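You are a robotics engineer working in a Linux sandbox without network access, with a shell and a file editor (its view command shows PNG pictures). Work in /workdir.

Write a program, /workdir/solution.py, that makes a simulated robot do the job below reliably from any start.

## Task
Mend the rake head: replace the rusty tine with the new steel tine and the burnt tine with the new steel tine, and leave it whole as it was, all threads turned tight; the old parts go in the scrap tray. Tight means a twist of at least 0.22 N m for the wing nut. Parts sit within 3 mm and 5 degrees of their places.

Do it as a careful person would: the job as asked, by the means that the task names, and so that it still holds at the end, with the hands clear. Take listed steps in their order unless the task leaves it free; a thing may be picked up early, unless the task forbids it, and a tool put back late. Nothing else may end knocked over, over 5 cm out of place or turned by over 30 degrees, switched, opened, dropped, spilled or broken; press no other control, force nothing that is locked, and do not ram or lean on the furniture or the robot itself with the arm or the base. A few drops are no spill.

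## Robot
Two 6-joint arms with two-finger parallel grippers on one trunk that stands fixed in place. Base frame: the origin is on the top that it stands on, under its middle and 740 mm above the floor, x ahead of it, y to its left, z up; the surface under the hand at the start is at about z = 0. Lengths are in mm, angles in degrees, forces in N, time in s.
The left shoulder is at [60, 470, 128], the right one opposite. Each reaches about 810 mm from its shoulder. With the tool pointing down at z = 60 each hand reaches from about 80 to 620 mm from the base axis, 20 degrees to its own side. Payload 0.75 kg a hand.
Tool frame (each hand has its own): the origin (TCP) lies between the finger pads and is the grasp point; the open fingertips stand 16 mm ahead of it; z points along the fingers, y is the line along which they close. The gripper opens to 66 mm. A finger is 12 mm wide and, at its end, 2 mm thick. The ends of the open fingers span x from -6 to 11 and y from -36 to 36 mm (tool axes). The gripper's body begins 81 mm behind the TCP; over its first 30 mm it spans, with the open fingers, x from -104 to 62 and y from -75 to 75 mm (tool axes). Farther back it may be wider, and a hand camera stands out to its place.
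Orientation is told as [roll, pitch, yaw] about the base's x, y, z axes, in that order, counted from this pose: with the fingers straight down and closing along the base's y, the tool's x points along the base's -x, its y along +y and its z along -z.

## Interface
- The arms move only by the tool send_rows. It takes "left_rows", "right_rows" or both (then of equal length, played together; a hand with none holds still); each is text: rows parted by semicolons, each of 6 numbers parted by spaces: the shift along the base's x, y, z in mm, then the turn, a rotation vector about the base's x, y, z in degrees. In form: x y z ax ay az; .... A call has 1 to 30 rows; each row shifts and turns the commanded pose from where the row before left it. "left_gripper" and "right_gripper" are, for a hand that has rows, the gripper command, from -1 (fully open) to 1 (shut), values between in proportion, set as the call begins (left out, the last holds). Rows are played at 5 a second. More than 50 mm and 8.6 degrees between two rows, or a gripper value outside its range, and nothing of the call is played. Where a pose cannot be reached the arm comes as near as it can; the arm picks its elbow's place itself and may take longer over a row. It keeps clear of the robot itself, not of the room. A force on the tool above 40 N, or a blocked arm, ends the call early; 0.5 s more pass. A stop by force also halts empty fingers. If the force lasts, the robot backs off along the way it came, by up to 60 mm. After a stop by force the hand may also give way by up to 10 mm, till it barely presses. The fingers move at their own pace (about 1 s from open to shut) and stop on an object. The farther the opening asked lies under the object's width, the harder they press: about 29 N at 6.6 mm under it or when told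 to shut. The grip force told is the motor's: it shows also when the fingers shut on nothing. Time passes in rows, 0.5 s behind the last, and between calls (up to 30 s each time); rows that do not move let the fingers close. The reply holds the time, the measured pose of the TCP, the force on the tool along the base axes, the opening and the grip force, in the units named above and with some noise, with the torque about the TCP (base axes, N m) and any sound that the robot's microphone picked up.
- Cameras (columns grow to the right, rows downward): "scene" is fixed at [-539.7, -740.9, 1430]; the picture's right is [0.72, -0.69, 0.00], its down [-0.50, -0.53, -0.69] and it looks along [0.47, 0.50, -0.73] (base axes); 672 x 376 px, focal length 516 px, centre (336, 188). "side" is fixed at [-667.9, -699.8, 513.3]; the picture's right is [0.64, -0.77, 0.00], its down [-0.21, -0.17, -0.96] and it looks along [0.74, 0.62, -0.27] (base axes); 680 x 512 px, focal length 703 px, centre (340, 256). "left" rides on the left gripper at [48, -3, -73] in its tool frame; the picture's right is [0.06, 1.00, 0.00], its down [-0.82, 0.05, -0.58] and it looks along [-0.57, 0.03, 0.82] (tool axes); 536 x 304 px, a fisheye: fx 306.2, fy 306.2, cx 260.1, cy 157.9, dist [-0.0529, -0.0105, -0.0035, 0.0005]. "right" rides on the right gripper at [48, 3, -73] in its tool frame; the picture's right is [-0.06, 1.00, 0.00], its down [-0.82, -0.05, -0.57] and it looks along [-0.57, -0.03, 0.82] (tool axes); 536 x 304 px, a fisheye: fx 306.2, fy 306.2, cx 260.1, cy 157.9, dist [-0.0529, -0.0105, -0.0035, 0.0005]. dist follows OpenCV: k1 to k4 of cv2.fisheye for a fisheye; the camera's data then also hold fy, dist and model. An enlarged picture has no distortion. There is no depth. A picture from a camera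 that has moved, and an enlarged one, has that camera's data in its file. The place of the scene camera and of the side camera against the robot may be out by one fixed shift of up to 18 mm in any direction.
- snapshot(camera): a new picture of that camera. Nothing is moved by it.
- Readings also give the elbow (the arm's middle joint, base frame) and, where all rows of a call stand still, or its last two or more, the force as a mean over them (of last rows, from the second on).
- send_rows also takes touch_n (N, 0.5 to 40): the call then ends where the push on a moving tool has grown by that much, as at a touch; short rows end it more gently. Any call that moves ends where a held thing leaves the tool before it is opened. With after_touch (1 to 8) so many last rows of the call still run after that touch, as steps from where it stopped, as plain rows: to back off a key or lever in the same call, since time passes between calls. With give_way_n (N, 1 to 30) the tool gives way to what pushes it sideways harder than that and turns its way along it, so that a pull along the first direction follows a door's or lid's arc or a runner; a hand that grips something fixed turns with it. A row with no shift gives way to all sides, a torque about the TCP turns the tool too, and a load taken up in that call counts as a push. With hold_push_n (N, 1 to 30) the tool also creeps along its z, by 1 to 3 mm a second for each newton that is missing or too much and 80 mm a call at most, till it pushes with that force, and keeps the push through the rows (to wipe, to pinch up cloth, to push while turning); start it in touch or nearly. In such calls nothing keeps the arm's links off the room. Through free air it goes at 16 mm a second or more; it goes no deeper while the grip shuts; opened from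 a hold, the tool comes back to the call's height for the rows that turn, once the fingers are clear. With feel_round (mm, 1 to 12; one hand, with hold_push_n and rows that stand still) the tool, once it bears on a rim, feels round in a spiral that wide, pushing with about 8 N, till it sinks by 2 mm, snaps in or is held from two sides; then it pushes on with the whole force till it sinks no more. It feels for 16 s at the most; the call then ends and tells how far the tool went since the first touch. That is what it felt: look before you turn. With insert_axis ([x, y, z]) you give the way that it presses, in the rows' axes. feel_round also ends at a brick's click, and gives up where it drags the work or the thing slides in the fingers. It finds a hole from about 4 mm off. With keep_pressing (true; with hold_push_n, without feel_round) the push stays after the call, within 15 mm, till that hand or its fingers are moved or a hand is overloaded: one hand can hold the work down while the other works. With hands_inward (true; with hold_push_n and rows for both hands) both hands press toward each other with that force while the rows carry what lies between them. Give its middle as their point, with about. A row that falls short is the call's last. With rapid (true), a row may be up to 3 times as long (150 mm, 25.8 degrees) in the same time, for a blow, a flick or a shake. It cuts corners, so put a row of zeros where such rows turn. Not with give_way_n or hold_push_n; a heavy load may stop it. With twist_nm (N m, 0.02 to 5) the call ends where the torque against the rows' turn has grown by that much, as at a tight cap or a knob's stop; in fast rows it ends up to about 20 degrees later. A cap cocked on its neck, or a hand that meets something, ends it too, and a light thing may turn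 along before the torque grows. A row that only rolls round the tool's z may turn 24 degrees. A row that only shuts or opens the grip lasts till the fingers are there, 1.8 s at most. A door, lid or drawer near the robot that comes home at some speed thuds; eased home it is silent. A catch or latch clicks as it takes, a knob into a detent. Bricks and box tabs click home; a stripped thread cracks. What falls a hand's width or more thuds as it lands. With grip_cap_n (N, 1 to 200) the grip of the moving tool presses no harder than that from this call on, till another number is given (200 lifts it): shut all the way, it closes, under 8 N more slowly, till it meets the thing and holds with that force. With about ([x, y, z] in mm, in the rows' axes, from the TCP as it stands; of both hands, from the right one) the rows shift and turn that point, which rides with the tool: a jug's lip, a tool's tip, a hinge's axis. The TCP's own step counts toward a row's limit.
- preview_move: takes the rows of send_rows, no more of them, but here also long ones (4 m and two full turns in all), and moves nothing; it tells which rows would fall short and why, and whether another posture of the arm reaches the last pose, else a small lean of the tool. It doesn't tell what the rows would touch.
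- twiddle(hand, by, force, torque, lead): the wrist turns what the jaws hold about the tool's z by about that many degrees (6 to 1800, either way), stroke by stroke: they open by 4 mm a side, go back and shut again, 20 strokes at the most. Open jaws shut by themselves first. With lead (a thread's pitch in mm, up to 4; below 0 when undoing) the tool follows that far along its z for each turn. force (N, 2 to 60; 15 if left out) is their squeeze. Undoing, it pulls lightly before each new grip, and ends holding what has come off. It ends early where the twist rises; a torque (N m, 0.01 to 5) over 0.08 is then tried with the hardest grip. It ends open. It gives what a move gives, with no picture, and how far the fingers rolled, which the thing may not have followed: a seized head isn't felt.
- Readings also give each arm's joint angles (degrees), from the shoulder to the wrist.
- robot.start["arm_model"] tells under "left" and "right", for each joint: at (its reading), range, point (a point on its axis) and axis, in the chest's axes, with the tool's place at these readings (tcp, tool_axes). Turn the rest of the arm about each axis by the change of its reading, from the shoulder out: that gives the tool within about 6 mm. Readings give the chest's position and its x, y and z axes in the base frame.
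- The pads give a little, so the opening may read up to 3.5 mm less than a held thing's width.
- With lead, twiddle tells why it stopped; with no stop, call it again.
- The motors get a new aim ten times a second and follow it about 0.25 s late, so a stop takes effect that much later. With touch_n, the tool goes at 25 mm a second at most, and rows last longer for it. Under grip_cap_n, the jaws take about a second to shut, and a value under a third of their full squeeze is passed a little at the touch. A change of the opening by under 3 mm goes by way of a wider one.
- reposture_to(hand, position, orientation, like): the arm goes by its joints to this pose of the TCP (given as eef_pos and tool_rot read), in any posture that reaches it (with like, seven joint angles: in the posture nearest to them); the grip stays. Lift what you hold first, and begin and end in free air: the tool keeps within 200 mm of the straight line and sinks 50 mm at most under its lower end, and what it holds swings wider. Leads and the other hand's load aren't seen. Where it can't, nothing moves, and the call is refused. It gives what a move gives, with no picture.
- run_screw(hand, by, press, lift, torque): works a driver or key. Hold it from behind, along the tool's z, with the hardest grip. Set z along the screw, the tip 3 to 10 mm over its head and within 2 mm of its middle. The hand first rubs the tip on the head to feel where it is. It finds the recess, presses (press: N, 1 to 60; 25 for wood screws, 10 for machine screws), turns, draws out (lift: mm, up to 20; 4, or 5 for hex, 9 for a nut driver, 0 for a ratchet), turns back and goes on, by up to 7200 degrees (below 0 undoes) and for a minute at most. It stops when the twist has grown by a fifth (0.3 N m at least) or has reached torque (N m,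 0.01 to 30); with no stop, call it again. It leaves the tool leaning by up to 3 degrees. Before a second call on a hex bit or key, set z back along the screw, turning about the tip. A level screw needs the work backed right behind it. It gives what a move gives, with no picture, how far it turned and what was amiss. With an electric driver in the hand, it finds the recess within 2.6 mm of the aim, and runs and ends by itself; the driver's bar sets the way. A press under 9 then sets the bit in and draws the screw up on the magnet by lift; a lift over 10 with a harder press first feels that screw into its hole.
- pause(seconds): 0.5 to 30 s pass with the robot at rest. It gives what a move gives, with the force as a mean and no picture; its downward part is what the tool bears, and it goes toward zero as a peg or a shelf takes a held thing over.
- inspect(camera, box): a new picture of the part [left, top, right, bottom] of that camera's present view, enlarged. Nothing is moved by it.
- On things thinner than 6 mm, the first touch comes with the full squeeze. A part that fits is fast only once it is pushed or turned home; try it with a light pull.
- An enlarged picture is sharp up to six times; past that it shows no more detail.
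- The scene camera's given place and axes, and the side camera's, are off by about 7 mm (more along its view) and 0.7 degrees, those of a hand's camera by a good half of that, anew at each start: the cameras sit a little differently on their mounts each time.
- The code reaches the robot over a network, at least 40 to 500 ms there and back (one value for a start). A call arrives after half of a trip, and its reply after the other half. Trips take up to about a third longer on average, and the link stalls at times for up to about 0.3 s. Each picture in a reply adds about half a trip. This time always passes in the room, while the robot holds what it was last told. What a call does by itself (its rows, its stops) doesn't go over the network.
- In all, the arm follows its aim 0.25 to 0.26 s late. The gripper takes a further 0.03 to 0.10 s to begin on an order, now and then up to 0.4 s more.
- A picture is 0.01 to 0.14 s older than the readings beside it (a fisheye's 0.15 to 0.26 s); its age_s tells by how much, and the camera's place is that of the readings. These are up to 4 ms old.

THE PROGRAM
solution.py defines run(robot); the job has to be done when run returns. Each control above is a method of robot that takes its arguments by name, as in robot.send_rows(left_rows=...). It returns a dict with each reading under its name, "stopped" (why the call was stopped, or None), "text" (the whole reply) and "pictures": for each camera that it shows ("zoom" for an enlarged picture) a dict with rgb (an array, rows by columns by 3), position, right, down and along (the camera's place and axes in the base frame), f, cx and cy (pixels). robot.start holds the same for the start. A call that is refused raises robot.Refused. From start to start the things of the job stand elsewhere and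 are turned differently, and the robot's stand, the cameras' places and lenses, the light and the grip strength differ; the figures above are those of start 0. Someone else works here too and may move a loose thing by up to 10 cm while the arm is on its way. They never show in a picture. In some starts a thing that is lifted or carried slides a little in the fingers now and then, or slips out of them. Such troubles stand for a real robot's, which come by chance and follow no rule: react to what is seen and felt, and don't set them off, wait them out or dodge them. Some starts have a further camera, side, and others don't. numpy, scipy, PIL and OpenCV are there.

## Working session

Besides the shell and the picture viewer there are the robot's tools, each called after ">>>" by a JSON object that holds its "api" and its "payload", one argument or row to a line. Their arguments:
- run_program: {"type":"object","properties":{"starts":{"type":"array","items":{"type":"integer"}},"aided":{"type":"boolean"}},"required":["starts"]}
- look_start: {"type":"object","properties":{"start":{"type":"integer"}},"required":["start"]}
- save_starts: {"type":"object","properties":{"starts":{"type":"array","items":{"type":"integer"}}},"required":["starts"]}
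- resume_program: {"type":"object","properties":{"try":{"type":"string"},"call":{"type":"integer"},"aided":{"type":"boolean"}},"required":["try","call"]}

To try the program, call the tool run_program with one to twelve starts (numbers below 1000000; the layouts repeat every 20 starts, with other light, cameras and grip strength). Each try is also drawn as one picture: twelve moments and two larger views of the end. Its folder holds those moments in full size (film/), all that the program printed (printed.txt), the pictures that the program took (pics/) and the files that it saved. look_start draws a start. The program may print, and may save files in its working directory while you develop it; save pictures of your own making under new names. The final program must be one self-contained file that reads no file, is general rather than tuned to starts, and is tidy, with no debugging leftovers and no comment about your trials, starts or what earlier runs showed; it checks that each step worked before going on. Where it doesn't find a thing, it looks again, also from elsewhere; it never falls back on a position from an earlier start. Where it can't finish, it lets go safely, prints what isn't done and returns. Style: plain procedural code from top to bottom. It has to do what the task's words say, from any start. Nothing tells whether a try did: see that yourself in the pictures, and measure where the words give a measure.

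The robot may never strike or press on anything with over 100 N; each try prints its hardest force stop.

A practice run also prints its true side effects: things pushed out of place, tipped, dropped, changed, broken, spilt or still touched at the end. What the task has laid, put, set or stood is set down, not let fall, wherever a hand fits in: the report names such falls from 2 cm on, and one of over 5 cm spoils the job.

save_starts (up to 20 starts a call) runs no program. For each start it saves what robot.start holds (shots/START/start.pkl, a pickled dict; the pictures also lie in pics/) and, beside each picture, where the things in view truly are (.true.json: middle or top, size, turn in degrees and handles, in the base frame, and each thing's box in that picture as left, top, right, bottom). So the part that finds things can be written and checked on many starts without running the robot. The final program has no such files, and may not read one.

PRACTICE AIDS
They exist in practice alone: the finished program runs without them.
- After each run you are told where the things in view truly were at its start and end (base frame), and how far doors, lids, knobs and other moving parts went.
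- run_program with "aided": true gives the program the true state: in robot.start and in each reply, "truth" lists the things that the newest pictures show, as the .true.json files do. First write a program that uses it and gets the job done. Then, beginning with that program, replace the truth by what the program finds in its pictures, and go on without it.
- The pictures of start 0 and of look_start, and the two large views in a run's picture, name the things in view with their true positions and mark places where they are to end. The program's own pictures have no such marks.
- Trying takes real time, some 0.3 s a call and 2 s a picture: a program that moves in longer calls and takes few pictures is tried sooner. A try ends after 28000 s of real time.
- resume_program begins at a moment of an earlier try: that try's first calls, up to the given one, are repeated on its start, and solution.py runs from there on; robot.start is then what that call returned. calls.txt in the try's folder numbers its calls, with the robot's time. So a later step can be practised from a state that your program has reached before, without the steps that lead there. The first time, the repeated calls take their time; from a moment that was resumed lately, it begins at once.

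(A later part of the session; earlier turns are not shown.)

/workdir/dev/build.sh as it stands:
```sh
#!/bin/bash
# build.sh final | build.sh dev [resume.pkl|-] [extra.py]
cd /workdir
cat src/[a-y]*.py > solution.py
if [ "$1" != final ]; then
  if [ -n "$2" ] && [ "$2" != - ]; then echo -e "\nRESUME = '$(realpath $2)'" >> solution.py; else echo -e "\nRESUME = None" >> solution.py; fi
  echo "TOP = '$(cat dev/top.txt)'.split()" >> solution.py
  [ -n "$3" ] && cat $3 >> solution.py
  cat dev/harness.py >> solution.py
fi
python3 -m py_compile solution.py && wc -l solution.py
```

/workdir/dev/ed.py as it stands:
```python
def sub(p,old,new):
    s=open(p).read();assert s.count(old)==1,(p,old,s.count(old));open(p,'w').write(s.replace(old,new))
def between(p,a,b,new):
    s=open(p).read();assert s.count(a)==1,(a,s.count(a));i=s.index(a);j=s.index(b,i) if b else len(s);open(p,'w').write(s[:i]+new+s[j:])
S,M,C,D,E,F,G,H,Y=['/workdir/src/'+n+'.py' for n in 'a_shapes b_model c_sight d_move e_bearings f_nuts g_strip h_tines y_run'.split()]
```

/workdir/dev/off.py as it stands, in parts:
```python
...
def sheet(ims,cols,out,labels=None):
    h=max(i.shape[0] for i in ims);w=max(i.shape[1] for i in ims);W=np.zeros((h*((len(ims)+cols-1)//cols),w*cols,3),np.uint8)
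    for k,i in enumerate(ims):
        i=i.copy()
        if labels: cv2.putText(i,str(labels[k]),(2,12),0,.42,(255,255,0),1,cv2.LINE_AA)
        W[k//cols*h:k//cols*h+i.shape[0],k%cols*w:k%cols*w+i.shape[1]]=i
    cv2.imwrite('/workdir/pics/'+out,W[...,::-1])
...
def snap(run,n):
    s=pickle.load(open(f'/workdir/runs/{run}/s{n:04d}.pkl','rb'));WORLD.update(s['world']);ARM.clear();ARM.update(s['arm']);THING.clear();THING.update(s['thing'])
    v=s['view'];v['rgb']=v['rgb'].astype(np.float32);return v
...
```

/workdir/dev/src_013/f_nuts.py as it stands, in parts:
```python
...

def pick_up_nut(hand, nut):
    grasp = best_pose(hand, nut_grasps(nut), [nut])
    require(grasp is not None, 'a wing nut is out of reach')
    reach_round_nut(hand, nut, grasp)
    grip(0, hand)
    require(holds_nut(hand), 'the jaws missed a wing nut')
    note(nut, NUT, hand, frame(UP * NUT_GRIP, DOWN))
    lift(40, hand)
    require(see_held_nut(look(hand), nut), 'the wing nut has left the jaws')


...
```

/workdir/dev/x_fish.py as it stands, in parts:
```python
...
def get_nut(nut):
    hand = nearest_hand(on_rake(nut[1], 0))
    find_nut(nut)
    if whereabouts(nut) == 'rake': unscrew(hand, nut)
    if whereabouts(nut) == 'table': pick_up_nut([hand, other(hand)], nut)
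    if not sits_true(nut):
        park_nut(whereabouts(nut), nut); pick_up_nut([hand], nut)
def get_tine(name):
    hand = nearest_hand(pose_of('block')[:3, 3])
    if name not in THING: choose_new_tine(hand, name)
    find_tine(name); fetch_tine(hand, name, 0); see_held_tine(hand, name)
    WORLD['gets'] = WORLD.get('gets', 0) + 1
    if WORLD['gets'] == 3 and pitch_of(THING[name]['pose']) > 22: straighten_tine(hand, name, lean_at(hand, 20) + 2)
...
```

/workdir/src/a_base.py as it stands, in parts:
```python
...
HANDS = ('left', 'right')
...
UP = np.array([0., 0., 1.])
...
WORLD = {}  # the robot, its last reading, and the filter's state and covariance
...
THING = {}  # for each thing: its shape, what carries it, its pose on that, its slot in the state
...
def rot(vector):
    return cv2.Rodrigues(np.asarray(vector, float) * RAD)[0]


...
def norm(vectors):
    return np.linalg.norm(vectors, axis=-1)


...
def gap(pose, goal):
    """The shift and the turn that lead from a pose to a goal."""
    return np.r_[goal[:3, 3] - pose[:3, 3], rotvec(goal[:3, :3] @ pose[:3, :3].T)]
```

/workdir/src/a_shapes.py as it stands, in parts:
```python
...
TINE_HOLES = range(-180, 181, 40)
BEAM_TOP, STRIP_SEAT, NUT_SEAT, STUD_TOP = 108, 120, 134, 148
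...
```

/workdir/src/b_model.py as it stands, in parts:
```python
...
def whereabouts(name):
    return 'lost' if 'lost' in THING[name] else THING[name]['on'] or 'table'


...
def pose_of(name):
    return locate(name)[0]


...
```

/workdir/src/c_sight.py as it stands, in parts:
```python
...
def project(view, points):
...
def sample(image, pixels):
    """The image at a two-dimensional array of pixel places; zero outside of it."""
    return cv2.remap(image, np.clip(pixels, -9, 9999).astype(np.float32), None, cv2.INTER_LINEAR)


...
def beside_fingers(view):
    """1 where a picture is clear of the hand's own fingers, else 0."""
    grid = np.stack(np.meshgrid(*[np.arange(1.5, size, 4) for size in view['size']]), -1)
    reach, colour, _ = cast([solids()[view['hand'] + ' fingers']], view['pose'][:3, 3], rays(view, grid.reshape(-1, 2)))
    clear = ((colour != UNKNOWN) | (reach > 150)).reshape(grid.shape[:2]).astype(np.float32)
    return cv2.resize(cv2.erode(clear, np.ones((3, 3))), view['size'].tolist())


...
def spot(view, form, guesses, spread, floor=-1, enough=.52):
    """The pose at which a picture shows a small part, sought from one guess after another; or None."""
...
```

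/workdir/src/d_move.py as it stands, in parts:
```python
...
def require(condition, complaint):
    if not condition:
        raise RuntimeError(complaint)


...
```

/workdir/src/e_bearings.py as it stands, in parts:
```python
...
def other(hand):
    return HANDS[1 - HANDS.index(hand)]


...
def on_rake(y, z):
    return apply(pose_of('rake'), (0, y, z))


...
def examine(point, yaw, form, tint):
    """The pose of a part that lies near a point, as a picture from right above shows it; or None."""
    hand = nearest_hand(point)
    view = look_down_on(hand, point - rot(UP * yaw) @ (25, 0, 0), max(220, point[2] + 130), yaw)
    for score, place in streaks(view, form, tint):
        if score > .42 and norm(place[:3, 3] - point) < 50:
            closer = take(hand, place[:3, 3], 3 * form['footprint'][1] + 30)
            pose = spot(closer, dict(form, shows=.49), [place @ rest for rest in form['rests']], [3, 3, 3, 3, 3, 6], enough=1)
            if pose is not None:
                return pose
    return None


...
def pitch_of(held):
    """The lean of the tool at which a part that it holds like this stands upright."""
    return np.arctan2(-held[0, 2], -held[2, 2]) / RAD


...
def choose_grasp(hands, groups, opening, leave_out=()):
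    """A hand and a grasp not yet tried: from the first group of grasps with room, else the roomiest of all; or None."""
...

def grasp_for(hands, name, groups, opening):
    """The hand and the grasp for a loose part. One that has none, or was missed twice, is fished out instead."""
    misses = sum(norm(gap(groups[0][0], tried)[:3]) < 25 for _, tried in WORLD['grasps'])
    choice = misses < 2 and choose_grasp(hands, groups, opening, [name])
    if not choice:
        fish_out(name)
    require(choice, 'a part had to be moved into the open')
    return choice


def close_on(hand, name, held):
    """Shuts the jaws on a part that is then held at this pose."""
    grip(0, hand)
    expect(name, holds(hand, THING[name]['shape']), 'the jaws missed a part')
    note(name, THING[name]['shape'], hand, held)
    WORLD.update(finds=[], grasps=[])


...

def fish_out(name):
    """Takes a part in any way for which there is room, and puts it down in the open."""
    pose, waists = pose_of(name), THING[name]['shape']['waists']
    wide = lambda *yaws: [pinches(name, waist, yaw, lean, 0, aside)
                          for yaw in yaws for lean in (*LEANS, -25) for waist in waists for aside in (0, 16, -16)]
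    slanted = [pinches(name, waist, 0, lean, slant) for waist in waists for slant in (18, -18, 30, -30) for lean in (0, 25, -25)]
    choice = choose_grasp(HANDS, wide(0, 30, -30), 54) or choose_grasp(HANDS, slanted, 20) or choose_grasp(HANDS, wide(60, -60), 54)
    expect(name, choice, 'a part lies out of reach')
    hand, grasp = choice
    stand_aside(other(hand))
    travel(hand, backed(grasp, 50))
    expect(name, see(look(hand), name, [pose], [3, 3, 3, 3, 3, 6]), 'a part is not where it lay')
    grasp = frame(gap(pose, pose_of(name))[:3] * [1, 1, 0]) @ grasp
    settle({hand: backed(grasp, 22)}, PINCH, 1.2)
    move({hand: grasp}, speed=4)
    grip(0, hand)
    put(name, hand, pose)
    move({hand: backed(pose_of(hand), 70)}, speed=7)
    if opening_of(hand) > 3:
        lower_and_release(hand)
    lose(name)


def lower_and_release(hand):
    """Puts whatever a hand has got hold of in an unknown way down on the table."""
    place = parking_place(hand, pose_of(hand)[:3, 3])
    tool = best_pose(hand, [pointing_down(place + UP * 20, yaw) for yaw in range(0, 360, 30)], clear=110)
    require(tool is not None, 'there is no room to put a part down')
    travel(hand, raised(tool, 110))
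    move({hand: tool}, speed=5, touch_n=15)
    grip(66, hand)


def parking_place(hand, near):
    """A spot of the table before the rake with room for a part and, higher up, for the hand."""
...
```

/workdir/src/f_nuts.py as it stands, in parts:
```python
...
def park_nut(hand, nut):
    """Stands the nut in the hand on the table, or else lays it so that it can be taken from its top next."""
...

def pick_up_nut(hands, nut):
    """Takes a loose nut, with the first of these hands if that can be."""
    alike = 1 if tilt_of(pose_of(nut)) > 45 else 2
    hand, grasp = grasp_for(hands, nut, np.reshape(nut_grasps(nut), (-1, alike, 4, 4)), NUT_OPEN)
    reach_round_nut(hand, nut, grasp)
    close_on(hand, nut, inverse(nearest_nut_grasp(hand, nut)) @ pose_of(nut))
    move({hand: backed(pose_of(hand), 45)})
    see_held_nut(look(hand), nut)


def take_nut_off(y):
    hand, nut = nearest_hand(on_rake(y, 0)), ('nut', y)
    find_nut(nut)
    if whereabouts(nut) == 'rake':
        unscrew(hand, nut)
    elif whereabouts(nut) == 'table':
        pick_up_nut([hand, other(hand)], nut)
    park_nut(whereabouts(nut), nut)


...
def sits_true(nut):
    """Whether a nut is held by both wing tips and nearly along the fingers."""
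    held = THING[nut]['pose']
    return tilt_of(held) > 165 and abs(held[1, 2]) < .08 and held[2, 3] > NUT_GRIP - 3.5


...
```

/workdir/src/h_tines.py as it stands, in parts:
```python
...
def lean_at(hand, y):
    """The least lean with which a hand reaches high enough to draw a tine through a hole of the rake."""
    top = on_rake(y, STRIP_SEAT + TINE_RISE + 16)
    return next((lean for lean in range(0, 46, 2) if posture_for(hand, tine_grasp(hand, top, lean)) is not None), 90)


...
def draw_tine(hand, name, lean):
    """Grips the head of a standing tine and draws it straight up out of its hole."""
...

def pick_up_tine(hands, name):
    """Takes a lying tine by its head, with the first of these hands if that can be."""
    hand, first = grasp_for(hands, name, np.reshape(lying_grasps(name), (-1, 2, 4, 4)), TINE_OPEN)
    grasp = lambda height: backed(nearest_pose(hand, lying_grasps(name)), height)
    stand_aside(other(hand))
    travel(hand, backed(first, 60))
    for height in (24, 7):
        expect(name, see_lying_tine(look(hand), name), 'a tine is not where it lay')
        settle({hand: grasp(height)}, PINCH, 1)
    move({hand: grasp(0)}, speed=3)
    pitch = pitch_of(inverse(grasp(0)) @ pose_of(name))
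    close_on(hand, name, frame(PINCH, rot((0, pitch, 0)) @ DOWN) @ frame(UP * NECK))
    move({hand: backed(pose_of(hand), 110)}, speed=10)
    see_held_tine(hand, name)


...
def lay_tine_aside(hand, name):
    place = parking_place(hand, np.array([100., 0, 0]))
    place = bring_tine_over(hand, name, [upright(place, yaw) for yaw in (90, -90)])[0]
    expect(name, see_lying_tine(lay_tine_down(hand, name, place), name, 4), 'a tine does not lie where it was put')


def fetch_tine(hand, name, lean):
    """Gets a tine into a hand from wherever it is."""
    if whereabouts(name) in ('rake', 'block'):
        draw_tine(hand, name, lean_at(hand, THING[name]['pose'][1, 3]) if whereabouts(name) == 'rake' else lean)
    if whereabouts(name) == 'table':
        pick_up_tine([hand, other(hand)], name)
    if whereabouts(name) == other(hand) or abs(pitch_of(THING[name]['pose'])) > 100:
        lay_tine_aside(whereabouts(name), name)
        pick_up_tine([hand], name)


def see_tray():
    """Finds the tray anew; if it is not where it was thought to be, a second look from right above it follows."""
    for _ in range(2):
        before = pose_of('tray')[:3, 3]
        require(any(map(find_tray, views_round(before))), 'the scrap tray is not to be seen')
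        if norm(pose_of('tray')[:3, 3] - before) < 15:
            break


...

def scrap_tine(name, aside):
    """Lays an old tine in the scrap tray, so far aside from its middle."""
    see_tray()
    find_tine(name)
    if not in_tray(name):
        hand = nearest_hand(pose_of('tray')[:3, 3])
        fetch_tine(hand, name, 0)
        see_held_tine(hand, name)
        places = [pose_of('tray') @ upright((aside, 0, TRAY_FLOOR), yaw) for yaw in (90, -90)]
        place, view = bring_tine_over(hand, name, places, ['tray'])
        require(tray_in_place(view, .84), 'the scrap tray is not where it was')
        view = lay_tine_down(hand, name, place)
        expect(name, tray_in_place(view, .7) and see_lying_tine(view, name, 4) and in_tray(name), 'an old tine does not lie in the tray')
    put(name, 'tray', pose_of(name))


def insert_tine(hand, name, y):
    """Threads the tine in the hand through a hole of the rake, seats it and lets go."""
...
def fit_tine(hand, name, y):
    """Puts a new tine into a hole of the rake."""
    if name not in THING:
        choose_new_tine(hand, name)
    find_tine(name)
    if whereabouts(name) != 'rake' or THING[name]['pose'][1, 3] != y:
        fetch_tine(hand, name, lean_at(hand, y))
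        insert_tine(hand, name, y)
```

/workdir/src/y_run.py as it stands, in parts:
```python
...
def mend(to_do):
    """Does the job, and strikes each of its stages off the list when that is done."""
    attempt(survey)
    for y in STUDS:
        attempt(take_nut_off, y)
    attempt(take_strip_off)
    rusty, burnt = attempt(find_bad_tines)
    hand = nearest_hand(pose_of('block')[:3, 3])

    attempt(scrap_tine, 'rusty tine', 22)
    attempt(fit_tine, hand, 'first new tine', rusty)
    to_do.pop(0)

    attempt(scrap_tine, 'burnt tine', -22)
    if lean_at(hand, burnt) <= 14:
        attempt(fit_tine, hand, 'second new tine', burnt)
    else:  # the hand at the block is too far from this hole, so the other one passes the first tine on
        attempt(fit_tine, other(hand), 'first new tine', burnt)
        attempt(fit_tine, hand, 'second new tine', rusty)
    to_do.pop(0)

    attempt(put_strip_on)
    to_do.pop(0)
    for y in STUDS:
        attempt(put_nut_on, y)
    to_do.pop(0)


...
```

View /workdir/pics/a.png

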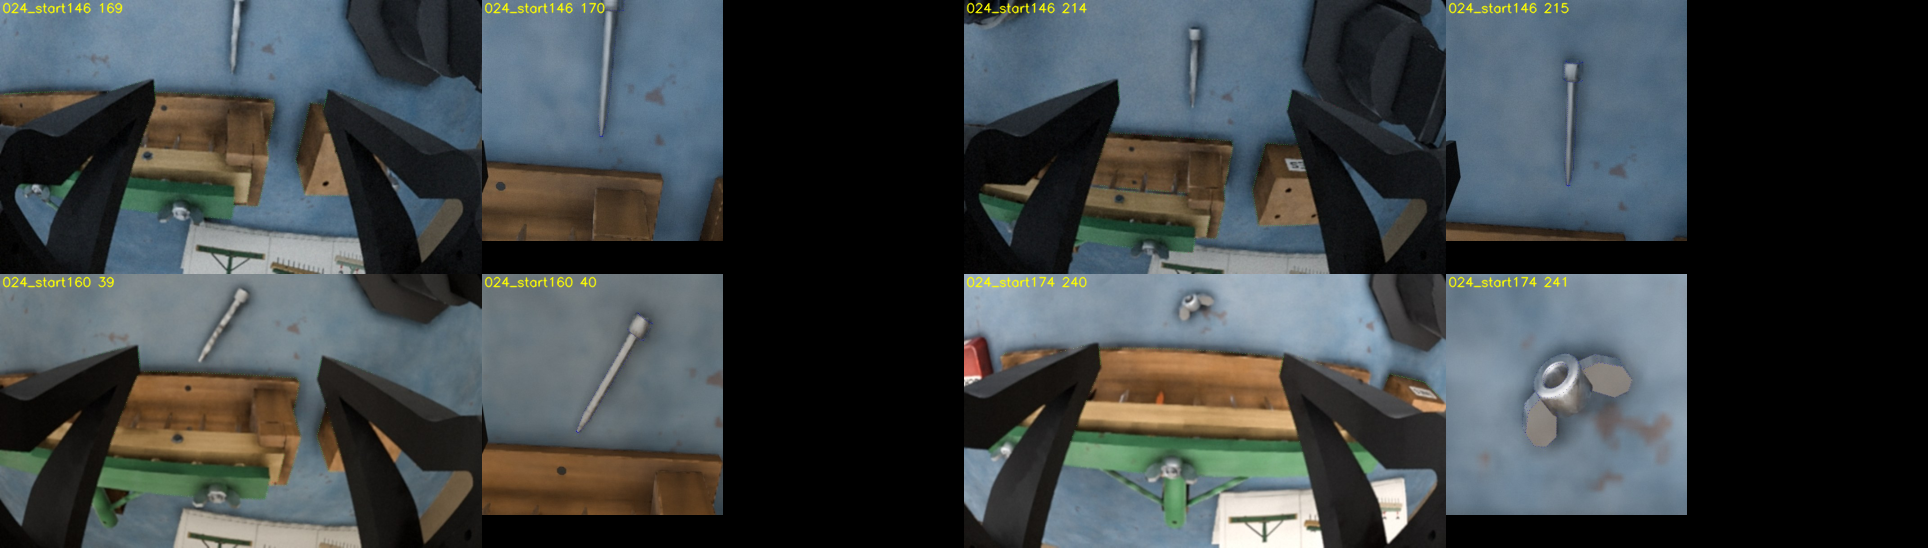

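```bash
cd /workdir/dev; python3 - <<'EOF'
from ed import *
sub(E,"point - rot(UP * yaw) @ (25, 0, 0), max(220","point - rot(UP * yaw) @ (40, 0, 0), max(220")
sub(E,"""            pose = spot(closer, dict(form, shows=.49), [place @ rest for rest in form['rests']], [3, 3, 3, 3, 3, 6], enough=1)
""","""            wanted = dict(form, shows=np.clip(1.17 - score, .39, .49))  # a clear streak makes up for a faint contour
            pose = spot(closer, wanted, [place @ rest for rest in form['rests']], [3, 3, 3, 3, 3, 6], enough=1)
""")
between(E,"def grasp_for(","def close_on(",'''def grasp_for(hand, name, groups, opening):
    """This hand or else the other, and its grasp for a loose part. One that has none, or was missed twice, is fished out instead."""
    misses, hands = sum(norm(gap(groups[0][0], tried)[:3]) < 25 for _, tried in WORLD['grasps']), [hand, other(hand)]
    choice = misses < 2 and choose_grasp(hands, groups, opening, [name])
    if not choice:
        fish_out(hands, name)
    require(choice, 'a part had to be moved into the open')
    return choice


''')
sub(E,"def fish_out(name):","def fish_out(hands, name):")
sub(E,"choose_grasp(HANDS, wide(0, 30, -30), 54) or choose_grasp(HANDS, slanted, 20) or choose_grasp(HANDS, wide(60, -60), 54)","choose_grasp(hands, wide(0, 30, -30), 54) or choose_grasp(hands, slanted, 20) or choose_grasp(hands, wide(60, -60), 54)")
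sub(F,"def pick_up_nut(hands, nut):\n    \"\"\"Takes a loose nut, with the first of these hands if that can be.","def pick_up_nut(hand, nut):\n    \"\"\"Takes a loose nut, with this hand if that can be.")
sub(F,"grasp_for(hands, nut,","grasp_for(hand, nut,")
sub(F,"""    elif whereabouts(nut) == 'table':
        pick_up_nut([hand, other(hand)], nut)""","""    elif whereabouts(nut) == 'table':
        pick_up_nut(hand, nut)""")
sub(F,"""        pick_up_nut([hand, other(hand)], nut)
    if whereabouts(nut) in HANDS and not (whereabouts(nut) == hand and sits_true(nut)):
        park_nut(whereabouts(nut), nut)
        pick_up_nut([hand], nut)
    if whereabouts(nut) == hand:
""","""        pick_up_nut(hand, nut)
    if whereabouts(nut) in HANDS and not sits_true(nut):
        park_nut(whereabouts(nut), nut)
        pick_up_nut(hand, nut)
    if whereabouts(nut) in HANDS:
        hand = whereabouts(nut)
""")
sub(H,"def pick_up_tine(hands, name):\n    \"\"\"Takes a lying tine by its head, with the first of these hands if that can be.","def pick_up_tine(hand, name):\n    \"\"\"Takes a lying tine by its head, with this hand if that can be.")
sub(H,"grasp_for(hands, name,","grasp_for(hand, name,")
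between(H,"def fetch_tine(","def see_tray(",'''def fetch_tine(hand, name, lean):
    """Gets a tine from wherever it is into this hand, or if need be into the other; returns which."""
    if whereabouts(name) in ('rake', 'block'):
        draw_tine(hand, name, lean_at(hand, THING[name]['pose'][1, 3]) if whereabouts(name) == 'rake' else lean)
    if whereabouts(name) == 'table':
        pick_up_tine(hand, name)
    if abs(pitch_of(THING[name]['pose'])) > 100:
        lay_tine_aside(whereabouts(name), name)
        pick_up_tine(hand, name)
    return whereabouts(name)


''')
sub(H,'''def scrap_tine(name, aside):
    """Lays an old tine in the scrap tray, so far aside from its middle."""''','''def scrap_tine(name, y, aside):
    """Lays the old tine of a hole in the scrap tray, so far aside from its middle."""''')
sub(H,"""        fetch_tine(hand, name, 0)
""","""        if fetch_tine(hand, name, 0) != hand:  # the other hand passes it on by way of its hole
            insert_tine(other(hand), name, y)
            fetch_tine(hand, name, 0)
""")
sub(H,"""        fetch_tine(hand, name, lean_at(hand, y))
        insert_tine(hand, name, y)""","""        insert_tine(fetch_tine(hand, name, lean_at(hand, y)), name, y)""")
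sub(H,"""    place = parking_place(hand, np.array([100., 0, 0]))
""","""    place = parking_place(hand, pose_of(hand)[:3, 3])
""")
sub(Y,"'rusty tine', 22)","'rusty tine', rusty, 22)")
sub(Y,"'burnt tine', -22)","'burnt tine', burnt, -22)")
EOF
grep -n "pick_up_nut\|pick_up_tine\|fish_out\|fetch_tine\|scrap_tine" ../src/*.py t5.py; cat top.txt; cat t5.py | head -80
```

```text
../src/e_bearings.py:240:        fish_out(hands, name)
../src/e_bearings.py:261:def fish_out(hands, name):
../src/f_nuts.py:173:def pick_up_nut(hand, nut):
../src/f_nuts.py:189:        pick_up_nut(hand, nut)
../src/f_nuts.py:261:        pick_up_nut(hand, nut)
../src/f_nuts.py:264:        pick_up_nut(hand, nut)
../src/h_tines.py:123:def pick_up_tine(hand, name):
../src/h_tines.py:198:def fetch_tine(hand, name, lean):
../src/h_tines.py:203:        pick_up_tine(hand, name)
../src/h_tines.py:206:        pick_up_tine(hand, name)
../src/h_tines.py:229:def scrap_tine(name, y, aside):
../src/h_tines.py:235:        if fetch_tine(hand, name, 0) != hand:  # the other hand passes it on by way of its hole
../src/h_tines.py:237:            fetch_tine(hand, name, 0)
../src/h_tines.py:288:        insert_tine(fetch_tine(hand, name, lean_at(hand, y)), name, y)
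../src/y_run.py:78:    attempt(scrap_tine, 'rusty tine', rusty, 22)
../src/y_run.py:82:    attempt(scrap_tine, 'burnt tine', burnt, -22)
attempt
# kinematic dry run: perfect robot, perfect sight, to catch plain errors and planning failures
from off import *
import off,traceback
g=off.__dict__
class Fake:
    def __init__(s,st): s.start=pickle.load(open(f'/workdir/shots/{st}/start.pkl','rb'));s.r=dict(s.start);s.n=0;s.rows=0;s.tw=0
    class Refused(Exception): pass
    def reposture_to(s,**k): return dict(s.r,stopped=None,text='')
    def send_rows(s,**k):
      r=dict(s.r,stopped=None,text='');s.n+=1
      for h in HANDS:
        if h+'_rows' not in k: continue
        T=ARM[h]['command'].copy();q=ARM[h]['angles'];c=q
        for row in k[h+'_rows'].split(';'):
            v=np.array(row.split(),float);s.rows+=1
            assert norm(v[:3])<=50 and (norm(v[3:])<=8.6 or (norm(v[3:])<=24 and norm(np.cross(unit(v[3:]),T[:3,2]))<.01)),v
            T=frame(T[:3,3]+v[:3],rot(v[3:])@T[:3,:3]);c=angles_for(h,T,c);assert c is not None and (c>ARM[h]['limits'][:,0]).all() and (c<ARM[h]['limits'][:,1]).all(),c
            aim=c-levers(h,c)*[0,1.3,.6,.3,.5,0];band=np.array([.25,.8,.5,.1,.3,.2]);q=np.clip(q,aim-band,aim+band)
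        T=kinematics(h,q)[0]
        r[h+'_eef_pos']=T[:3,3];r[h+'_tool_rot']=Rotation.from_matrix(T[:3,:3]@DOWN).as_euler('xyz',degrees=True);r[h+'_joint angles']=np.insert(q,2,0)
        if h+'_gripper' in k:
            w=33*(1-k[h+'_gripper']);o=s.r[h+'_gripper_width'];r[h+'_gripper_width']=w if w>1 else {54:37.5,46:28.5,28:12}.get(round(o),o);r[h+'_grasp_force']=0 if w>1 else 29
        if 'twist_nm' in k:
            s.tw+=1
            if s.tw%4==0: r['stopped']='the torque grew'
        r[h+'_wrist_torque']=[0,0,.1 if 'twist_nm' in k else .5]
      s.r=r;return r
def setup(st,x0,y0,yaw=0):
    f=Fake(st);set_up(f)
    note('stand',STAND,None,upright((x0,y0,0),yaw));note('rake',RAKE,'stand',frame());note('strip',STRIP,'rake',frame((0,0,120)))
    for y in STUDS: note(('nut',y),NUT,'rake',frame((0,y,134)))
    note('tray',TRAY,None,pose_of('stand')@frame((0,-365,0)));note('block',BLOCK,None,pose_of('stand')@frame((0,346,0)));return f
def fake_view(h,*a,**k): return dict(hand=h,good=True,share={'block':1},pose=pose_of(h+' camera'))
g.update(take=fake_view,look=fake_view,pinpoint=lambda v,f,start,*a,**k:(.6,start),anchor=lambda *a,**k:True,find_tray=lambda *a,**k:True,fit=lambda *a,**k:True,share_in=lambda *a:1.,survey=lambda:[travel(h,pointing_down((190,220*side_of(h),315))) for h in HANDS],set_up=lambda r:None)
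def hc():
    for h in HANDS: look_down_on(h,on_rake(100*side_of(h),0),250)
    return {y:np.array({-20:[150,80,40],-100:[30,30,30]}.get(y,[120,120,120]),float) for y in TINE_HOLES}
g['head_colours']=hc
_sht=see_held_tine
def sht(h,name,floor=-1):
    return fake_view(h)
g['see_held_tine']=sht
def pr(*a):
    print(*a); e=sys.exc_info()[1]
    if e is not None:
        import builtins; builtins.print(''.join(traceback.format_exc().splitlines(True)[-14:])); raise SystemExit
import builtins
print=builtins.print
g['print']=pr
PL=[];_pn=park_nut
def pn(h,n): _pn(h,n);PL.append(pose_of(n)[:2,3].round().tolist())
g['park_nut']=pn
_rd=run_down
def rd(h,n):
    r=_rd(h,n);note(n,NUT,'rake',frame((0,n[1],NUT_SEAT)));return r
g['run_down']=rd
if __name__=='__main__':
  for st,x0,y0 in [(0,310,100),(4,310,0),(5,260,100),(6,260,50),(7,310,150),(11,260,0),(14,260,150)][int(sys.argv[1]):int(sys.argv[2])]:
    f=setup(st,x0,y0);t=time.time()
    print(x0,y0);PL.clear()
    try: off.run(f);print('ok',f.n,f.rows,round(time.time()-t),PL)
    except SystemExit: pass
```

```bash
cd /workdir/dev; (OMP_NUM_THREADS=1 python3 t5.py 0 4 > /tmp/a.txt 2>&1 &) ; OMP_NUM_THREADS=1 python3 t5.py 4 7 > /tmp/b.txt 2>&1; sleep 25; cat /tmp/a.txt /tmp/b.txt; cd ..; rm -rf src_bak25; cp -r src src_bak25; dev/build.sh dev
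```

```text
310 100
The rake head is mended.
ok 387 2560 19 [[105.0, -145.0], [105.0, 155.0], [120.0, 245.0]]
310 0
The rake head is mended.
ok 399 2631 17 [[120.0, -235.0], [105.0, 155.0], [120.0, 245.0]]
260 100
The rake head is mended.
ok 390 2577 21 [[60.0, -160.0], [60.0, 170.0], [75.0, 245.0]]
260 50
The rake head is mended.
ok 388 2565 20 [[60.0, -160.0], [60.0, 170.0], [75.0, 245.0]]
310 150
The rake head is mended.
ok 386 2585 21 [[105.0, -145.0], [105.0, 155.0], [120.0, 245.0]]
260 0
The rake head is mended.
ok 401 2641 17 [[60.0, -160.0], [60.0, 170.0], [75.0, 245.0]]
260 150
The rake head is mended.
ok 386 2602 25 [[60.0, -160.0], [60.0, 170.0], [75.0, 245.0]]
2443 solution.py
```

```bash
cd /workdir; ls runs | tail -4; wc -l solution.py; grep -c "development harness" solution.py; grep -n "^RESUME\|^TOP" solution.py; grep -c TESTDROP solution.py; diff -rq src src_bak25 && echo same
```

```text
024_start146
024_start160
024_start165
024_start174
2443 solution.py
1
2321:RESUME = None
2322:TOP = 'attempt'.split()
0
same
```

>>> {"api": "run_program", "payload": {
  "starts": [202,206,214,217],
  "aided": false
}}

```text
start 202: the program ran to its end; ended at 1747 s after 841 calls; force stops 0; side effects: none; picture: runs/025_start202/film.png
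truly, at the start (base frame, mm): steel tine middle [310.0, 200.0, 72.0], turned -90.0 degrees; steel tine middle [310.0, 160.0, 72.0], turned -90.0 degrees; steel tine middle [310.0, 120.0, 72.0], turned -90.0 degrees; steel tine middle [286.0, 474.0, 79.0], turned -90.0 degrees; steel tine middle [310.0, 40.0, 72.0], turned -90.0 degrees; steel tine middle [286.0, 418.0, 79.0], turned -90.0 degrees; steel tine middle [310.0, -40.0, 72.0], turned -90.0 degrees; steel tine middle [310.0, -80.0, 72.0], turned -90.0 degrees; keeper strip middle [310.0, 100.0, 127.0], turned -90.0 degrees; wing nut middle [310.0, 260.0, 144.0], turned -90.0 degrees; wing nut middle [310.0, 100.0, 144.0], turned -90.0 degrees; wing nut middle [310.0, -60.0, 144.0], turned -90.0 degrees; rusty tine middle [310.0, 80.0, 72.0], turned -90.0 degrees; burnt tine middle [310.0, 0.0, 72.0], turned -90.0 degrees; scrap tray top [310.0, -265.0, 4.0], turned -90.0 degrees; rake beam middle [375.0, 100.0, 114.0], turned -90.0 degrees
truly, at the end (base frame, mm): steel tine middle [309.0, 201.0, 72.0], turned -89.0 degrees; steel tine middle [309.0, 161.0, 72.0], turned -89.0 degrees; steel tine middle [309.0, 121.0, 72.0], turned -90.0 degrees; steel tine middle [309.0, 80.0, 72.0], turned -90.0 degrees; steel tine middle [309.0, 41.0, 71.0], turned -90.0 degrees; steel tine middle [309.0, -79.0, 71.0], turned -90.0 degrees; steel tine middle [309.0, -39.0, 71.0], turned -90.0 degrees; steel tine middle [293.0, -272.0, 9.0], turned -90.0 degrees; keeper strip middle [309.0, 101.0, 127.0], turned -90.0 degrees; wing nut middle [309.0, 261.0, 145.0], turned 1.0 degrees; wing nut middle [309.0, 101.0, 144.0], turned -42.0 degrees; wing nut middle [309.0, -59.0, 144.0], turned -170.0 degrees; rusty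 tine middle [336.0, -271.0, 9.0], turned -91.0 degrees; burnt tine middle [309.0, 1.0, 72.0], turned -90.0 degrees; scrap tray top [310.0, -265.0, 4.0], turned -90.0 degrees; scrap tray middle [310.0, -265.0, 15.0], turned -90.0 degrees
841 The rake head is mended.

start 206: the program ran to its end; ended at 1741 s after 755 calls; force stops 0; side effects: none; picture: runs/025_start206/film.png
truly, at the start (base frame, mm): steel tine middle [260.0, 230.0, 72.0], turned -90.0 degrees; steel tine middle [260.0, 190.0, 72.0], turned -90.0 degrees; steel tine middle [260.0, 150.0, 72.0], turned -90.0 degrees; steel tine middle [260.0, 110.0, 72.0], turned -90.0 degrees; steel tine middle [260.0, 70.0, 72.0], turned -90.0 degrees; steel tine middle [236.0, 422.0, 78.0], turned -91.0 degrees; steel tine middle [260.0, -10.0, 72.0], turned -90.0 degrees; steel tine middle [236.0, 368.0, 79.0], turned -90.0 degrees; steel tine middle [260.0, -90.0, 72.0], turned -90.0 degrees; keeper strip middle [260.0, 50.0, 127.0], turned -90.0 degrees; wing nut middle [260.0, 210.0, 144.0], turned -90.0 degrees; wing nut middle [260.0, 50.0, 144.0], turned -90.0 degrees; wing nut middle [260.0, -110.0, 144.0], turned -90.0 degrees; rusty tine middle [260.0, 30.0, 72.0], turned -90.0 degrees; burnt tine middle [260.0, -50.0, 72.0], turned -90.0 degrees; scrap tray top [260.0, -315.0, 4.0], turned -90.0 degrees
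truly, at the end (base frame, mm): steel tine middle [260.0, 231.0, 72.0], turned -90.0 degrees; steel tine middle [260.0, 191.0, 72.0], turned -90.0 degrees; steel tine middle [260.0, 151.0, 72.0], turned -90.0 degrees; steel tine middle [260.0, 111.0, 72.0], turned -90.0 degrees; steel tine middle [260.0, 71.0, 72.0], turned -90.0 degrees; steel tine middle [261.0, 30.0, 71.0], turned -90.0 degrees; steel tine middle [260.0, -9.0, 72.0], turned -90.0 degrees; steel tine middle [259.0, -49.0, 71.0], turned -90.0 degrees; steel tine middle [260.0, -89.0, 71.0], turned -90.0 degrees; steel tine middle [260.0, -129.0, 71.0], turned -90.0 degrees; keeper strip middle [260.0, 51.0, 127.0], turned -90.0 degrees; wing nut middle [260.0, 211.0, 145.0], turned 3.0 degrees; wing nut middle [260.0, 51.0, 144.0], turned -56.0 degrees; wing nut middle [260.0, -109.0, 144.0], turned 174.0 degrees; rusty tine middle [287.0, -319.0, 9.0], turned -90.0 degrees; burnt tine middle [243.0, -320.0, 9.0], turned -90.0 degrees
755 The rake head is mended.

start 214: the program ran to its end; ended at 1876 s after 752 calls; force stops 0; side effects: none; picture: runs/025_start214/film.png
truly, at the start (base frame, mm): steel tine middle [260.0, 330.0, 72.0], turned -90.0 degrees; steel tine middle [260.0, 290.0, 72.0], turned -90.0 degrees; steel tine middle [260.0, 250.0, 72.0], turned -90.0 degrees; steel tine middle [260.0, 210.0, 72.0], turned -90.0 degrees; steel tine middle [260.0, 170.0, 72.0], turned -90.0 degrees; steel tine middle [236.0, 524.0, 79.0], turned -90.0 degrees; steel tine middle [260.0, 90.0, 72.0], turned -90.0 degrees; steel tine middle [236.0, 468.0, 79.0], turned -90.0 degrees; steel tine middle [260.0, 10.0, 72.0], turned -90.0 degrees; keeper strip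 middle [260.0, 150.0, 127.0], turned -90.0 degrees; wing nut middle [260.0, 310.0, 144.0], turned -90.0 degrees; wing nut middle [260.0, 150.0, 144.0], turned -90.0 degrees; wing nut middle [260.0, -10.0, 144.0], turned -90.0 degrees; rusty tine middle [260.0, 130.0, 72.0], turned -90.0 degrees; burnt tine middle [260.0, 50.0, 72.0], turned -90.0 degrees; scrap tray top [260.0, -215.0, 4.0], turned -90.0 degrees
truly, at the end (base frame, mm): steel tine middle [259.0, 331.0, 72.0], turned -89.0 degrees; steel tine middle [259.0, 291.0, 72.0], turned -89.0 degrees; steel tine middle [259.0, 251.0, 72.0], turned -89.0 degrees; steel tine middle [260.0, 211.0, 72.0], turned -89.0 degrees; steel tine middle [260.0, 171.0, 72.0], turned -89.0 degrees; steel tine middle [260.0, 51.0, 71.0], turned -90.0 degrees; steel tine middle [260.0, 91.0, 72.0], turned -89.0 degrees; steel tine middle [260.0, 130.0, 72.0], turned -89.0 degrees; steel tine middle [260.0, 11.0, 72.0], turned -90.0 degrees; steel tine middle [260.0, -29.0, 72.0], turned -90.0 degrees; keeper strip middle [260.0, 151.0, 127.0], turned -90.0 degrees; wing nut middle [259.0, 311.0, 145.0], turned -12.0 degrees; wing nut middle [260.0, 151.0, 145.0], turned -23.0 degrees; wing nut middle [260.0, -9.0, 144.0], turned -158.0 degrees; rusty tine middle [289.0, -217.0, 9.0], turned -89.0 degrees; burnt tine middle [246.0, -223.0, 9.0], turned -90.0 degrees
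752 The rake head is mended.

start 217: the program ran to its end; ended at 1732 s after 780 calls; force stops 0; side effects: none; picture: runs/025_start217/film.png
truly, at the start (base frame, mm): steel tine middle [260.0, 280.0, 72.0], turned -90.0 degrees; steel tine middle [260.0, 240.0, 72.0], turned -90.0 degrees; steel tine middle [260.0, 200.0, 72.0], turned -90.0 degrees; steel tine middle [260.0, 160.0, 72.0], turned -90.0 degrees; steel tine middle [260.0, 120.0, 72.0], turned -90.0 degrees; steel tine middle [236.0, 474.0, 79.0], turned -90.0 degrees; steel tine middle [260.0, 40.0, 72.0], turned -90.0 degrees; steel tine middle [236.0, 418.0, 79.0], turned -90.0 degrees; steel tine middle [260.0, -40.0, 72.0], turned -90.0 degrees; keeper strip middle [260.0, 100.0, 127.0], turned -90.0 degrees; wing nut middle [260.0, 260.0, 144.0], turned -90.0 degrees; wing nut middle [260.0, 100.0, 144.0], turned -90.0 degrees; wing nut middle [260.0, -60.0, 144.0], turned -90.0 degrees; rusty tine middle [260.0, 80.0, 72.0], turned -90.0 degrees; burnt tine middle [260.0, 0.0, 72.0], turned -90.0 degrees; scrap tray top [260.0, -265.0, 4.0], turned -90.0 degrees
truly, at the end (base frame, mm): steel tine middle [260.0, 281.0, 72.0], turned -90.0 degrees; steel tine middle [260.0, 241.0, 72.0], turned -90.0 degrees; steel tine middle [260.0, 201.0, 72.0], turned -90.0 degrees; steel tine middle [260.0, 161.0, 72.0], turned -90.0 degrees; steel tine middle [260.0, 121.0, 72.0], turned -90.0 degrees; steel tine middle [259.0, 1.0, 71.0], turned -90.0 degrees; steel tine middle [260.0, 41.0, 72.0], turned -90.0 degrees; steel tine middle [260.0, 81.0, 72.0], turned -90.0 degrees; steel tine middle [259.0, -39.0, 72.0], turned -90.0 degrees; steel tine middle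 [259.0, -79.0, 72.0], turned -90.0 degrees; keeper strip middle [261.0, 101.0, 127.0], turned -90.0 degrees; wing nut middle [260.0, 261.0, 144.0], turned -54.0 degrees; wing nut middle [260.0, 101.0, 145.0], turned -55.0 degrees; wing nut middle [259.0, -59.0, 144.0], turned -163.0 degrees; rusty tine middle [286.0, -270.0, 9.0], turned -91.0 degrees; burnt tine middle [242.0, -267.0, 9.0], turned -136.0 degrees
292 trouble: the scrap tray is not where it was
780 The rake head is mended.
```

```bash
cd /workdir; grep -E "colours" runs/025_*/trace.txt runs/018_*/trace.txt runs/01[0-7]_*/trace.txt | cut -c1-230; grep -E "====|PRINT|STOP|   in |END|SOUND" runs/025_start202/trace.txt; grep -B14 "colours" runs/025_start202/trace.txt | cut -c1-200
```

```text
runs/025_start202/trace.txt: 299  colours -180:33/0.10 -140:181/-0.02 -100:54/0.01 -60:66/-0.05 -20:119/0.86 20:201/-0.03 60:198/-0.03 100:192/-0.03 140:194/-0.03 180:182/-0.03
runs/025_start206/trace.txt: 279  colours -180:166/-0.10 -140:149/-0.10 -100:37/-0.07 -60:157/-0.09 -20:88/1.04 20:161/-0.04 60:154/-0.04 100:142/-0.04 140:143/-0.05 180:148/-0.05
runs/025_start214/trace.txt: 294  colours -180:166/-0.36 -140:163/-0.36 -100:48/-0.39 -60:176/-0.34 -20:97/0.93 20:162/-0.13 60:168/-0.12 100:161/-0.13 140:166/-0.13 180:157/-0.13
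runs/025_start217/trace.txt: 274  colours -180:190/0.02 -140:179/0.02 -100:54/0.02 -60:152/0.03 -20:108/1.06 20:179/-0.07 60:164/-0.06 100:175/-0.07 140:165/-0.07 180:145/-0.06
runs/018_start120/trace.txt: 275  colours -180:199/-0.04 -140:199/-0.04 -100:52/0.02 -60:210/-0.04 -20:107/1.00 20:187/-0.03 60:186/-0.02 100:175/-0.03 140:178/-0.03 180:167/-0.02
runs/018_start124/trace.txt: 264  colours -180:162/-0.03 -140:173/-0.02 -100:53/-0.05 -60:176/-0.02 -20:101/0.97 20:173/-0.11 60:170/-0.10 100:159/-0.10 140:159/-0.11 180:157/-0.10
runs/018_start127/trace.txt: 289  colours -180:130/-0.01 -140:153/-0.03 -100:36/0.04 -60:50/-0.08 -20:131/0.80 20:211/-0.12 60:201/-0.11 100:180/-0.12 140:177/-0.12 180:188/-0.11
runs/018_start131/trace.txt: 282  colours -180:180/-0.07 -140:174/-0.09 -100:57/-0.11 -60:188/-0.08 -20:127/0.76 20:184/-0.05 60:190/-0.04 100:179/-0.05 140:168/-0.05 180:164/-0.05
runs/014_start40/trace.txt: 227  colours -180:159/-0.06 -140:172/-0.05 -100:47/-0.06 -60:185/-0.03 -20:126/0.85 20:202/-0.05 60:201/-0.05 100:199/-0.05 140:196/-0.06 180:180/-0.05
runs/014_start47/trace.txt: 238  colours -180:183/-0.08 -140:180/-0.09 -100:52/-0.11 -60:185/-0.08 -20:92/1.00 20:177/-0.13 60:166/-0.13 100:146/-0.12 140:170/-0.13 180:166/-0.12
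runs/014_start51/trace.txt: 217  colours -180:199/-0.04 -140:195/-0.05 -100:57/-0.06 -60:189/-0.06 -20:115/0.94 20:189/0.04 60:190/0.02 100:187/0.03 140:179/0.02 180:180/0.02
runs/016_start106/trace.txt: 230  colours -180:183/-0.01 -140:168/-0.03 -100:51/-0.01 -60:194/-0.00 -20:121/0.89 20:186/-0.08 60:145/-0.07 100:167/-0.10 140:161/-0.12 180:163/-0.11
runs/016_start80/trace.txt: 248  colours -180:182/-0.13 -140:164/-0.14 -100:42/-0.14 -60:59/-0.22 -20:81/0.91 20:161/-0.04 60:150/-0.06 100:159/-0.06 140:151/-0.06 180:154/-0.06
runs/016_start84/trace.txt: 260  colours -180:184/-0.06 -140:178/-0.07 -100:57/-0.09 -60:174/-0.06 -20:111/0.89 20:147/-0.02 60:137/-0.02 100:149/-0.01 140:145/-0.02 180:144/-0.01
runs/016_start87/trace.txt: 236  colours -180:138/-0.05 -140:127/-0.03 -100:37/-0.06 -60:157/-0.03 -20:98/0.92 20:163/-0.11 60:142/-0.12 100:160/-0.11 140:162/-0.11 180:149/-0.12
runs/017_start100/trace.txt: 238  colours -180:169/-0.04 -140:158/-0.04 -100:32/0.01 -60:168/-0.04 -20:98/1.06 20:179/-0.04 60:180/-0.03 100:162/-0.03 140:162/-0.02 180:168/-0.03
runs/017_start104/trace.txt: 242  colours -180:146/-0.01 -140:145/-0.01 -100:45/0.03 -60:158/-0.01 -20:74/1.23 20:177/0.00 60:158/0.01 100:166/0.02 140:173/0.00 180:172/0.00
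runs/017_start107/trace.txt: 241  colours -180:209/-0.01 -140:201/-0.02 -100:61/-0.05 -60:194/-0.02 -20:97/0.87 20:157/-0.08 60:160/-0.09 100:159/-0.08 140:166/-0.09 180:159/-0.08
runs/017_start114/trace.txt: 246  colours -180:163/-0.09 -140:160/-0.10 -100:46/-0.12 -60:155/-0.09 -20:92/1.09 20:183/-0.04 60:173/-0.05 100:166/-0.04 140:165/-0.05 180:154/-0.04
   2 ==== step 1 survey clock 2 real 2
   8 ==== step 2 take_nut_off -160 clock 17 real 43
  93 ==== step 3 take_nut_off 0 clock 182 real 283
 189 ==== step 4 take_nut_off 160 clock 380 real 571
 265 ==== step 5 take_strip_off clock 535 real 797
 293 ==== step 6 find_bad_tines clock 586 real 883
 299 ==== step 7 scrap_tine rusty tine -20 22 clock 605 real 905
 325 ==== step 8 fit_tine left first new tine -20 clock 670 real 1002
 358 ==== step 9 scrap_tine burnt tine -180 -22 clock 744 real 1137
 387 ==== step 10 fit_tine right first new tine -180 clock 816 real 1270
 420 ==== step 11 fit_tine left second new tine -20 clock 910 real 1426
 458 ==== step 12 put_strip_on clock 1002 real 1579
 503 ==== step 13 put_nut_on -160 clock 1080 real 1735
 611     STOP stopped in row 7 (right hand): the torque grew by the amount asked; the commanded pose is now the measured one
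 619 ==== step 14 put_nut_on 0 clock 1316 real 2109
 717     STOP stopped in row 22 (left hand): the torque grew by the amount asked; the commanded pose is now the measured one
 725 ==== step 15 put_nut_on 160 clock 1530 real 2519
 819     STOP stopped in row 16 (left hand): the torque grew by the amount asked; the commanded pose is now the measured one
 832 ==== step 16 empty_hands clock 1733 real 2918
 838 ==== step 17 withdraw clock 1742 real 2926
 841 PRINT The rake head is mended.
 841 END real 2932
 292   spot view292 STRIP_HOLE FOUND 0.87 of 1 <181.8 158.3 14.0 y-0.4 t0.0> shift [ 0.01 -0.68  0.  ] [0. 0. 0.]
 293   fit view293 True [ 0.74  0.92 -0.66  0.2   0.09 -0.88] stand 0.93 strip 1.00 right fingers 0.97
 293   spot view293 STRIP_HOLE FOUND 0.84 of 1 <179.9 -163.2 14.0 y-0.3 t0.0> shift [-0.02 -1.84  0.  ] [0. 0. 0.]
 293 ==== step 6 find_bad_tines clock 586 real 883
 293   travel right <260.0 -340.0 290.0 y-0.0 t0.0>
 294    = off [ 0.05 -1.65  0.92 -0.63  0.03  0.74] F[-3.7 -2.1 -4.7] Tz0.11 w45.4
 294   travel left <280.0 200.0 250.0 y-0.0 t0.0>
 295    = off [-1.26  0.27 -1.06 -0.   -0.08 -0.41] F[-4.9  5.2 -4.1] Tz-0.09 w45.4
 296   fit view296 True [ 0.48  0.56  1.   -0.07 -0.18 -0.2 ] stand 0.98 rake 0.98 block 0.83 left fingers 0.85
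 296   travel left <260.0 340.0 290.0 y-0.0 t0.0>
 297    = off [ 1.93 -1.16  3.43 -0.11 -0.25  0.67] F[ 4.2 -1.2  2.3] Tz0.03 w45.4
 297   travel right <260.0 -20.0 250.0 y-0.0 t0.0>
 298    = off [-0.98 -0.59  0.76  0.1  -0.09  0.08] F[ -5.4 -12.7  -6.5] Tz0.11 w45.4
 299   fit view299 True [ 1.08  0.01  0.19  0.26  0.26 -1.54] stand 0.96 rake 1.00 block 1.00 right fingers 0.99
 299  colours -180:33/0.10 -140:181/-0.02 -100:54/0.01 -60:66/-0.05 -20:119/0.86 20:201/-0.03 60:198/-0.03 100:192/-0.03 140:194/-0.03 180:182/-0.03
```

View /workdir/runs/025_start202/film.png

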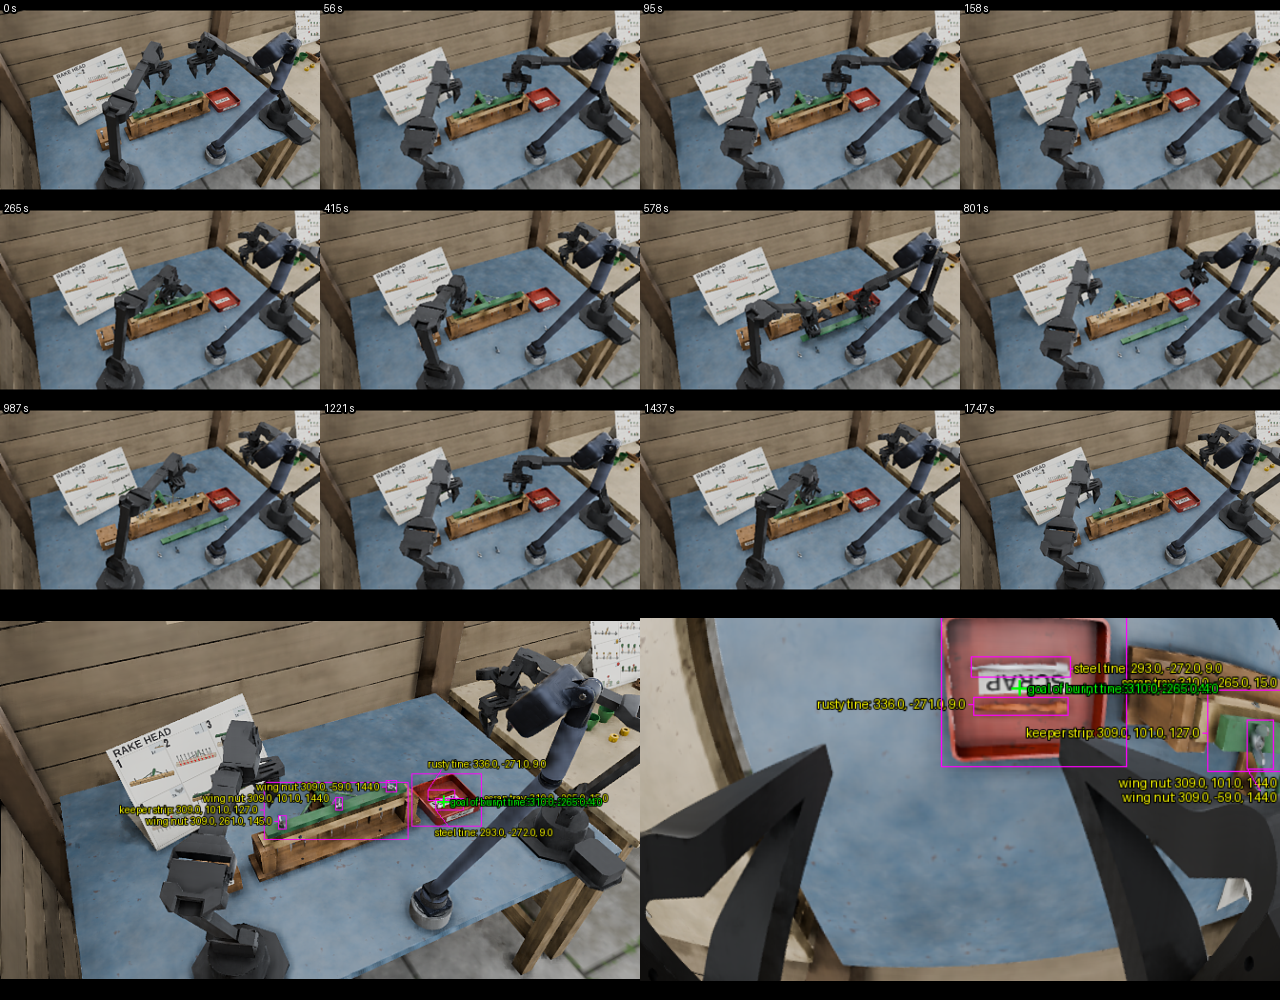

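```bash
cd /workdir/dev; grep -B8 colours ../runs/018_start127/trace.txt | grep "fit view" | cut -c1-60; python3 -c "
from off import *
ims=[]
for r,n in (('025_start202',296),('025_start202',299),('018_start127',289),('025_start217',274)):
    v=snap(r,n);v['pose']=pose_of(v['hand']+' camera');im=cv2.resize(v['rgb'].astype(np.uint8),None,fx=1.7,fy=1.7)
    cl=beside_fingers(v)
    for y in TINE_HOLES:
        p=project(v,on_rake(y,STRIP_SEAT));ok=sample(cl,p[None,None])[0,0]>.5
        cv2.circle(im,tuple((p*1.7).astype(int).tolist()),11,(0,255,0) if ok else (255,0,0),1)
    ims.append(im)
sheet(ims,2,'a.png')
"
```

```text
 286   fit view286 True [-0.14 -0.65 -0.03  0.11  0.08 -0.05
 289   fit view289 True [-1.18  0.12  1.94  0.16  0.02  0.02
```

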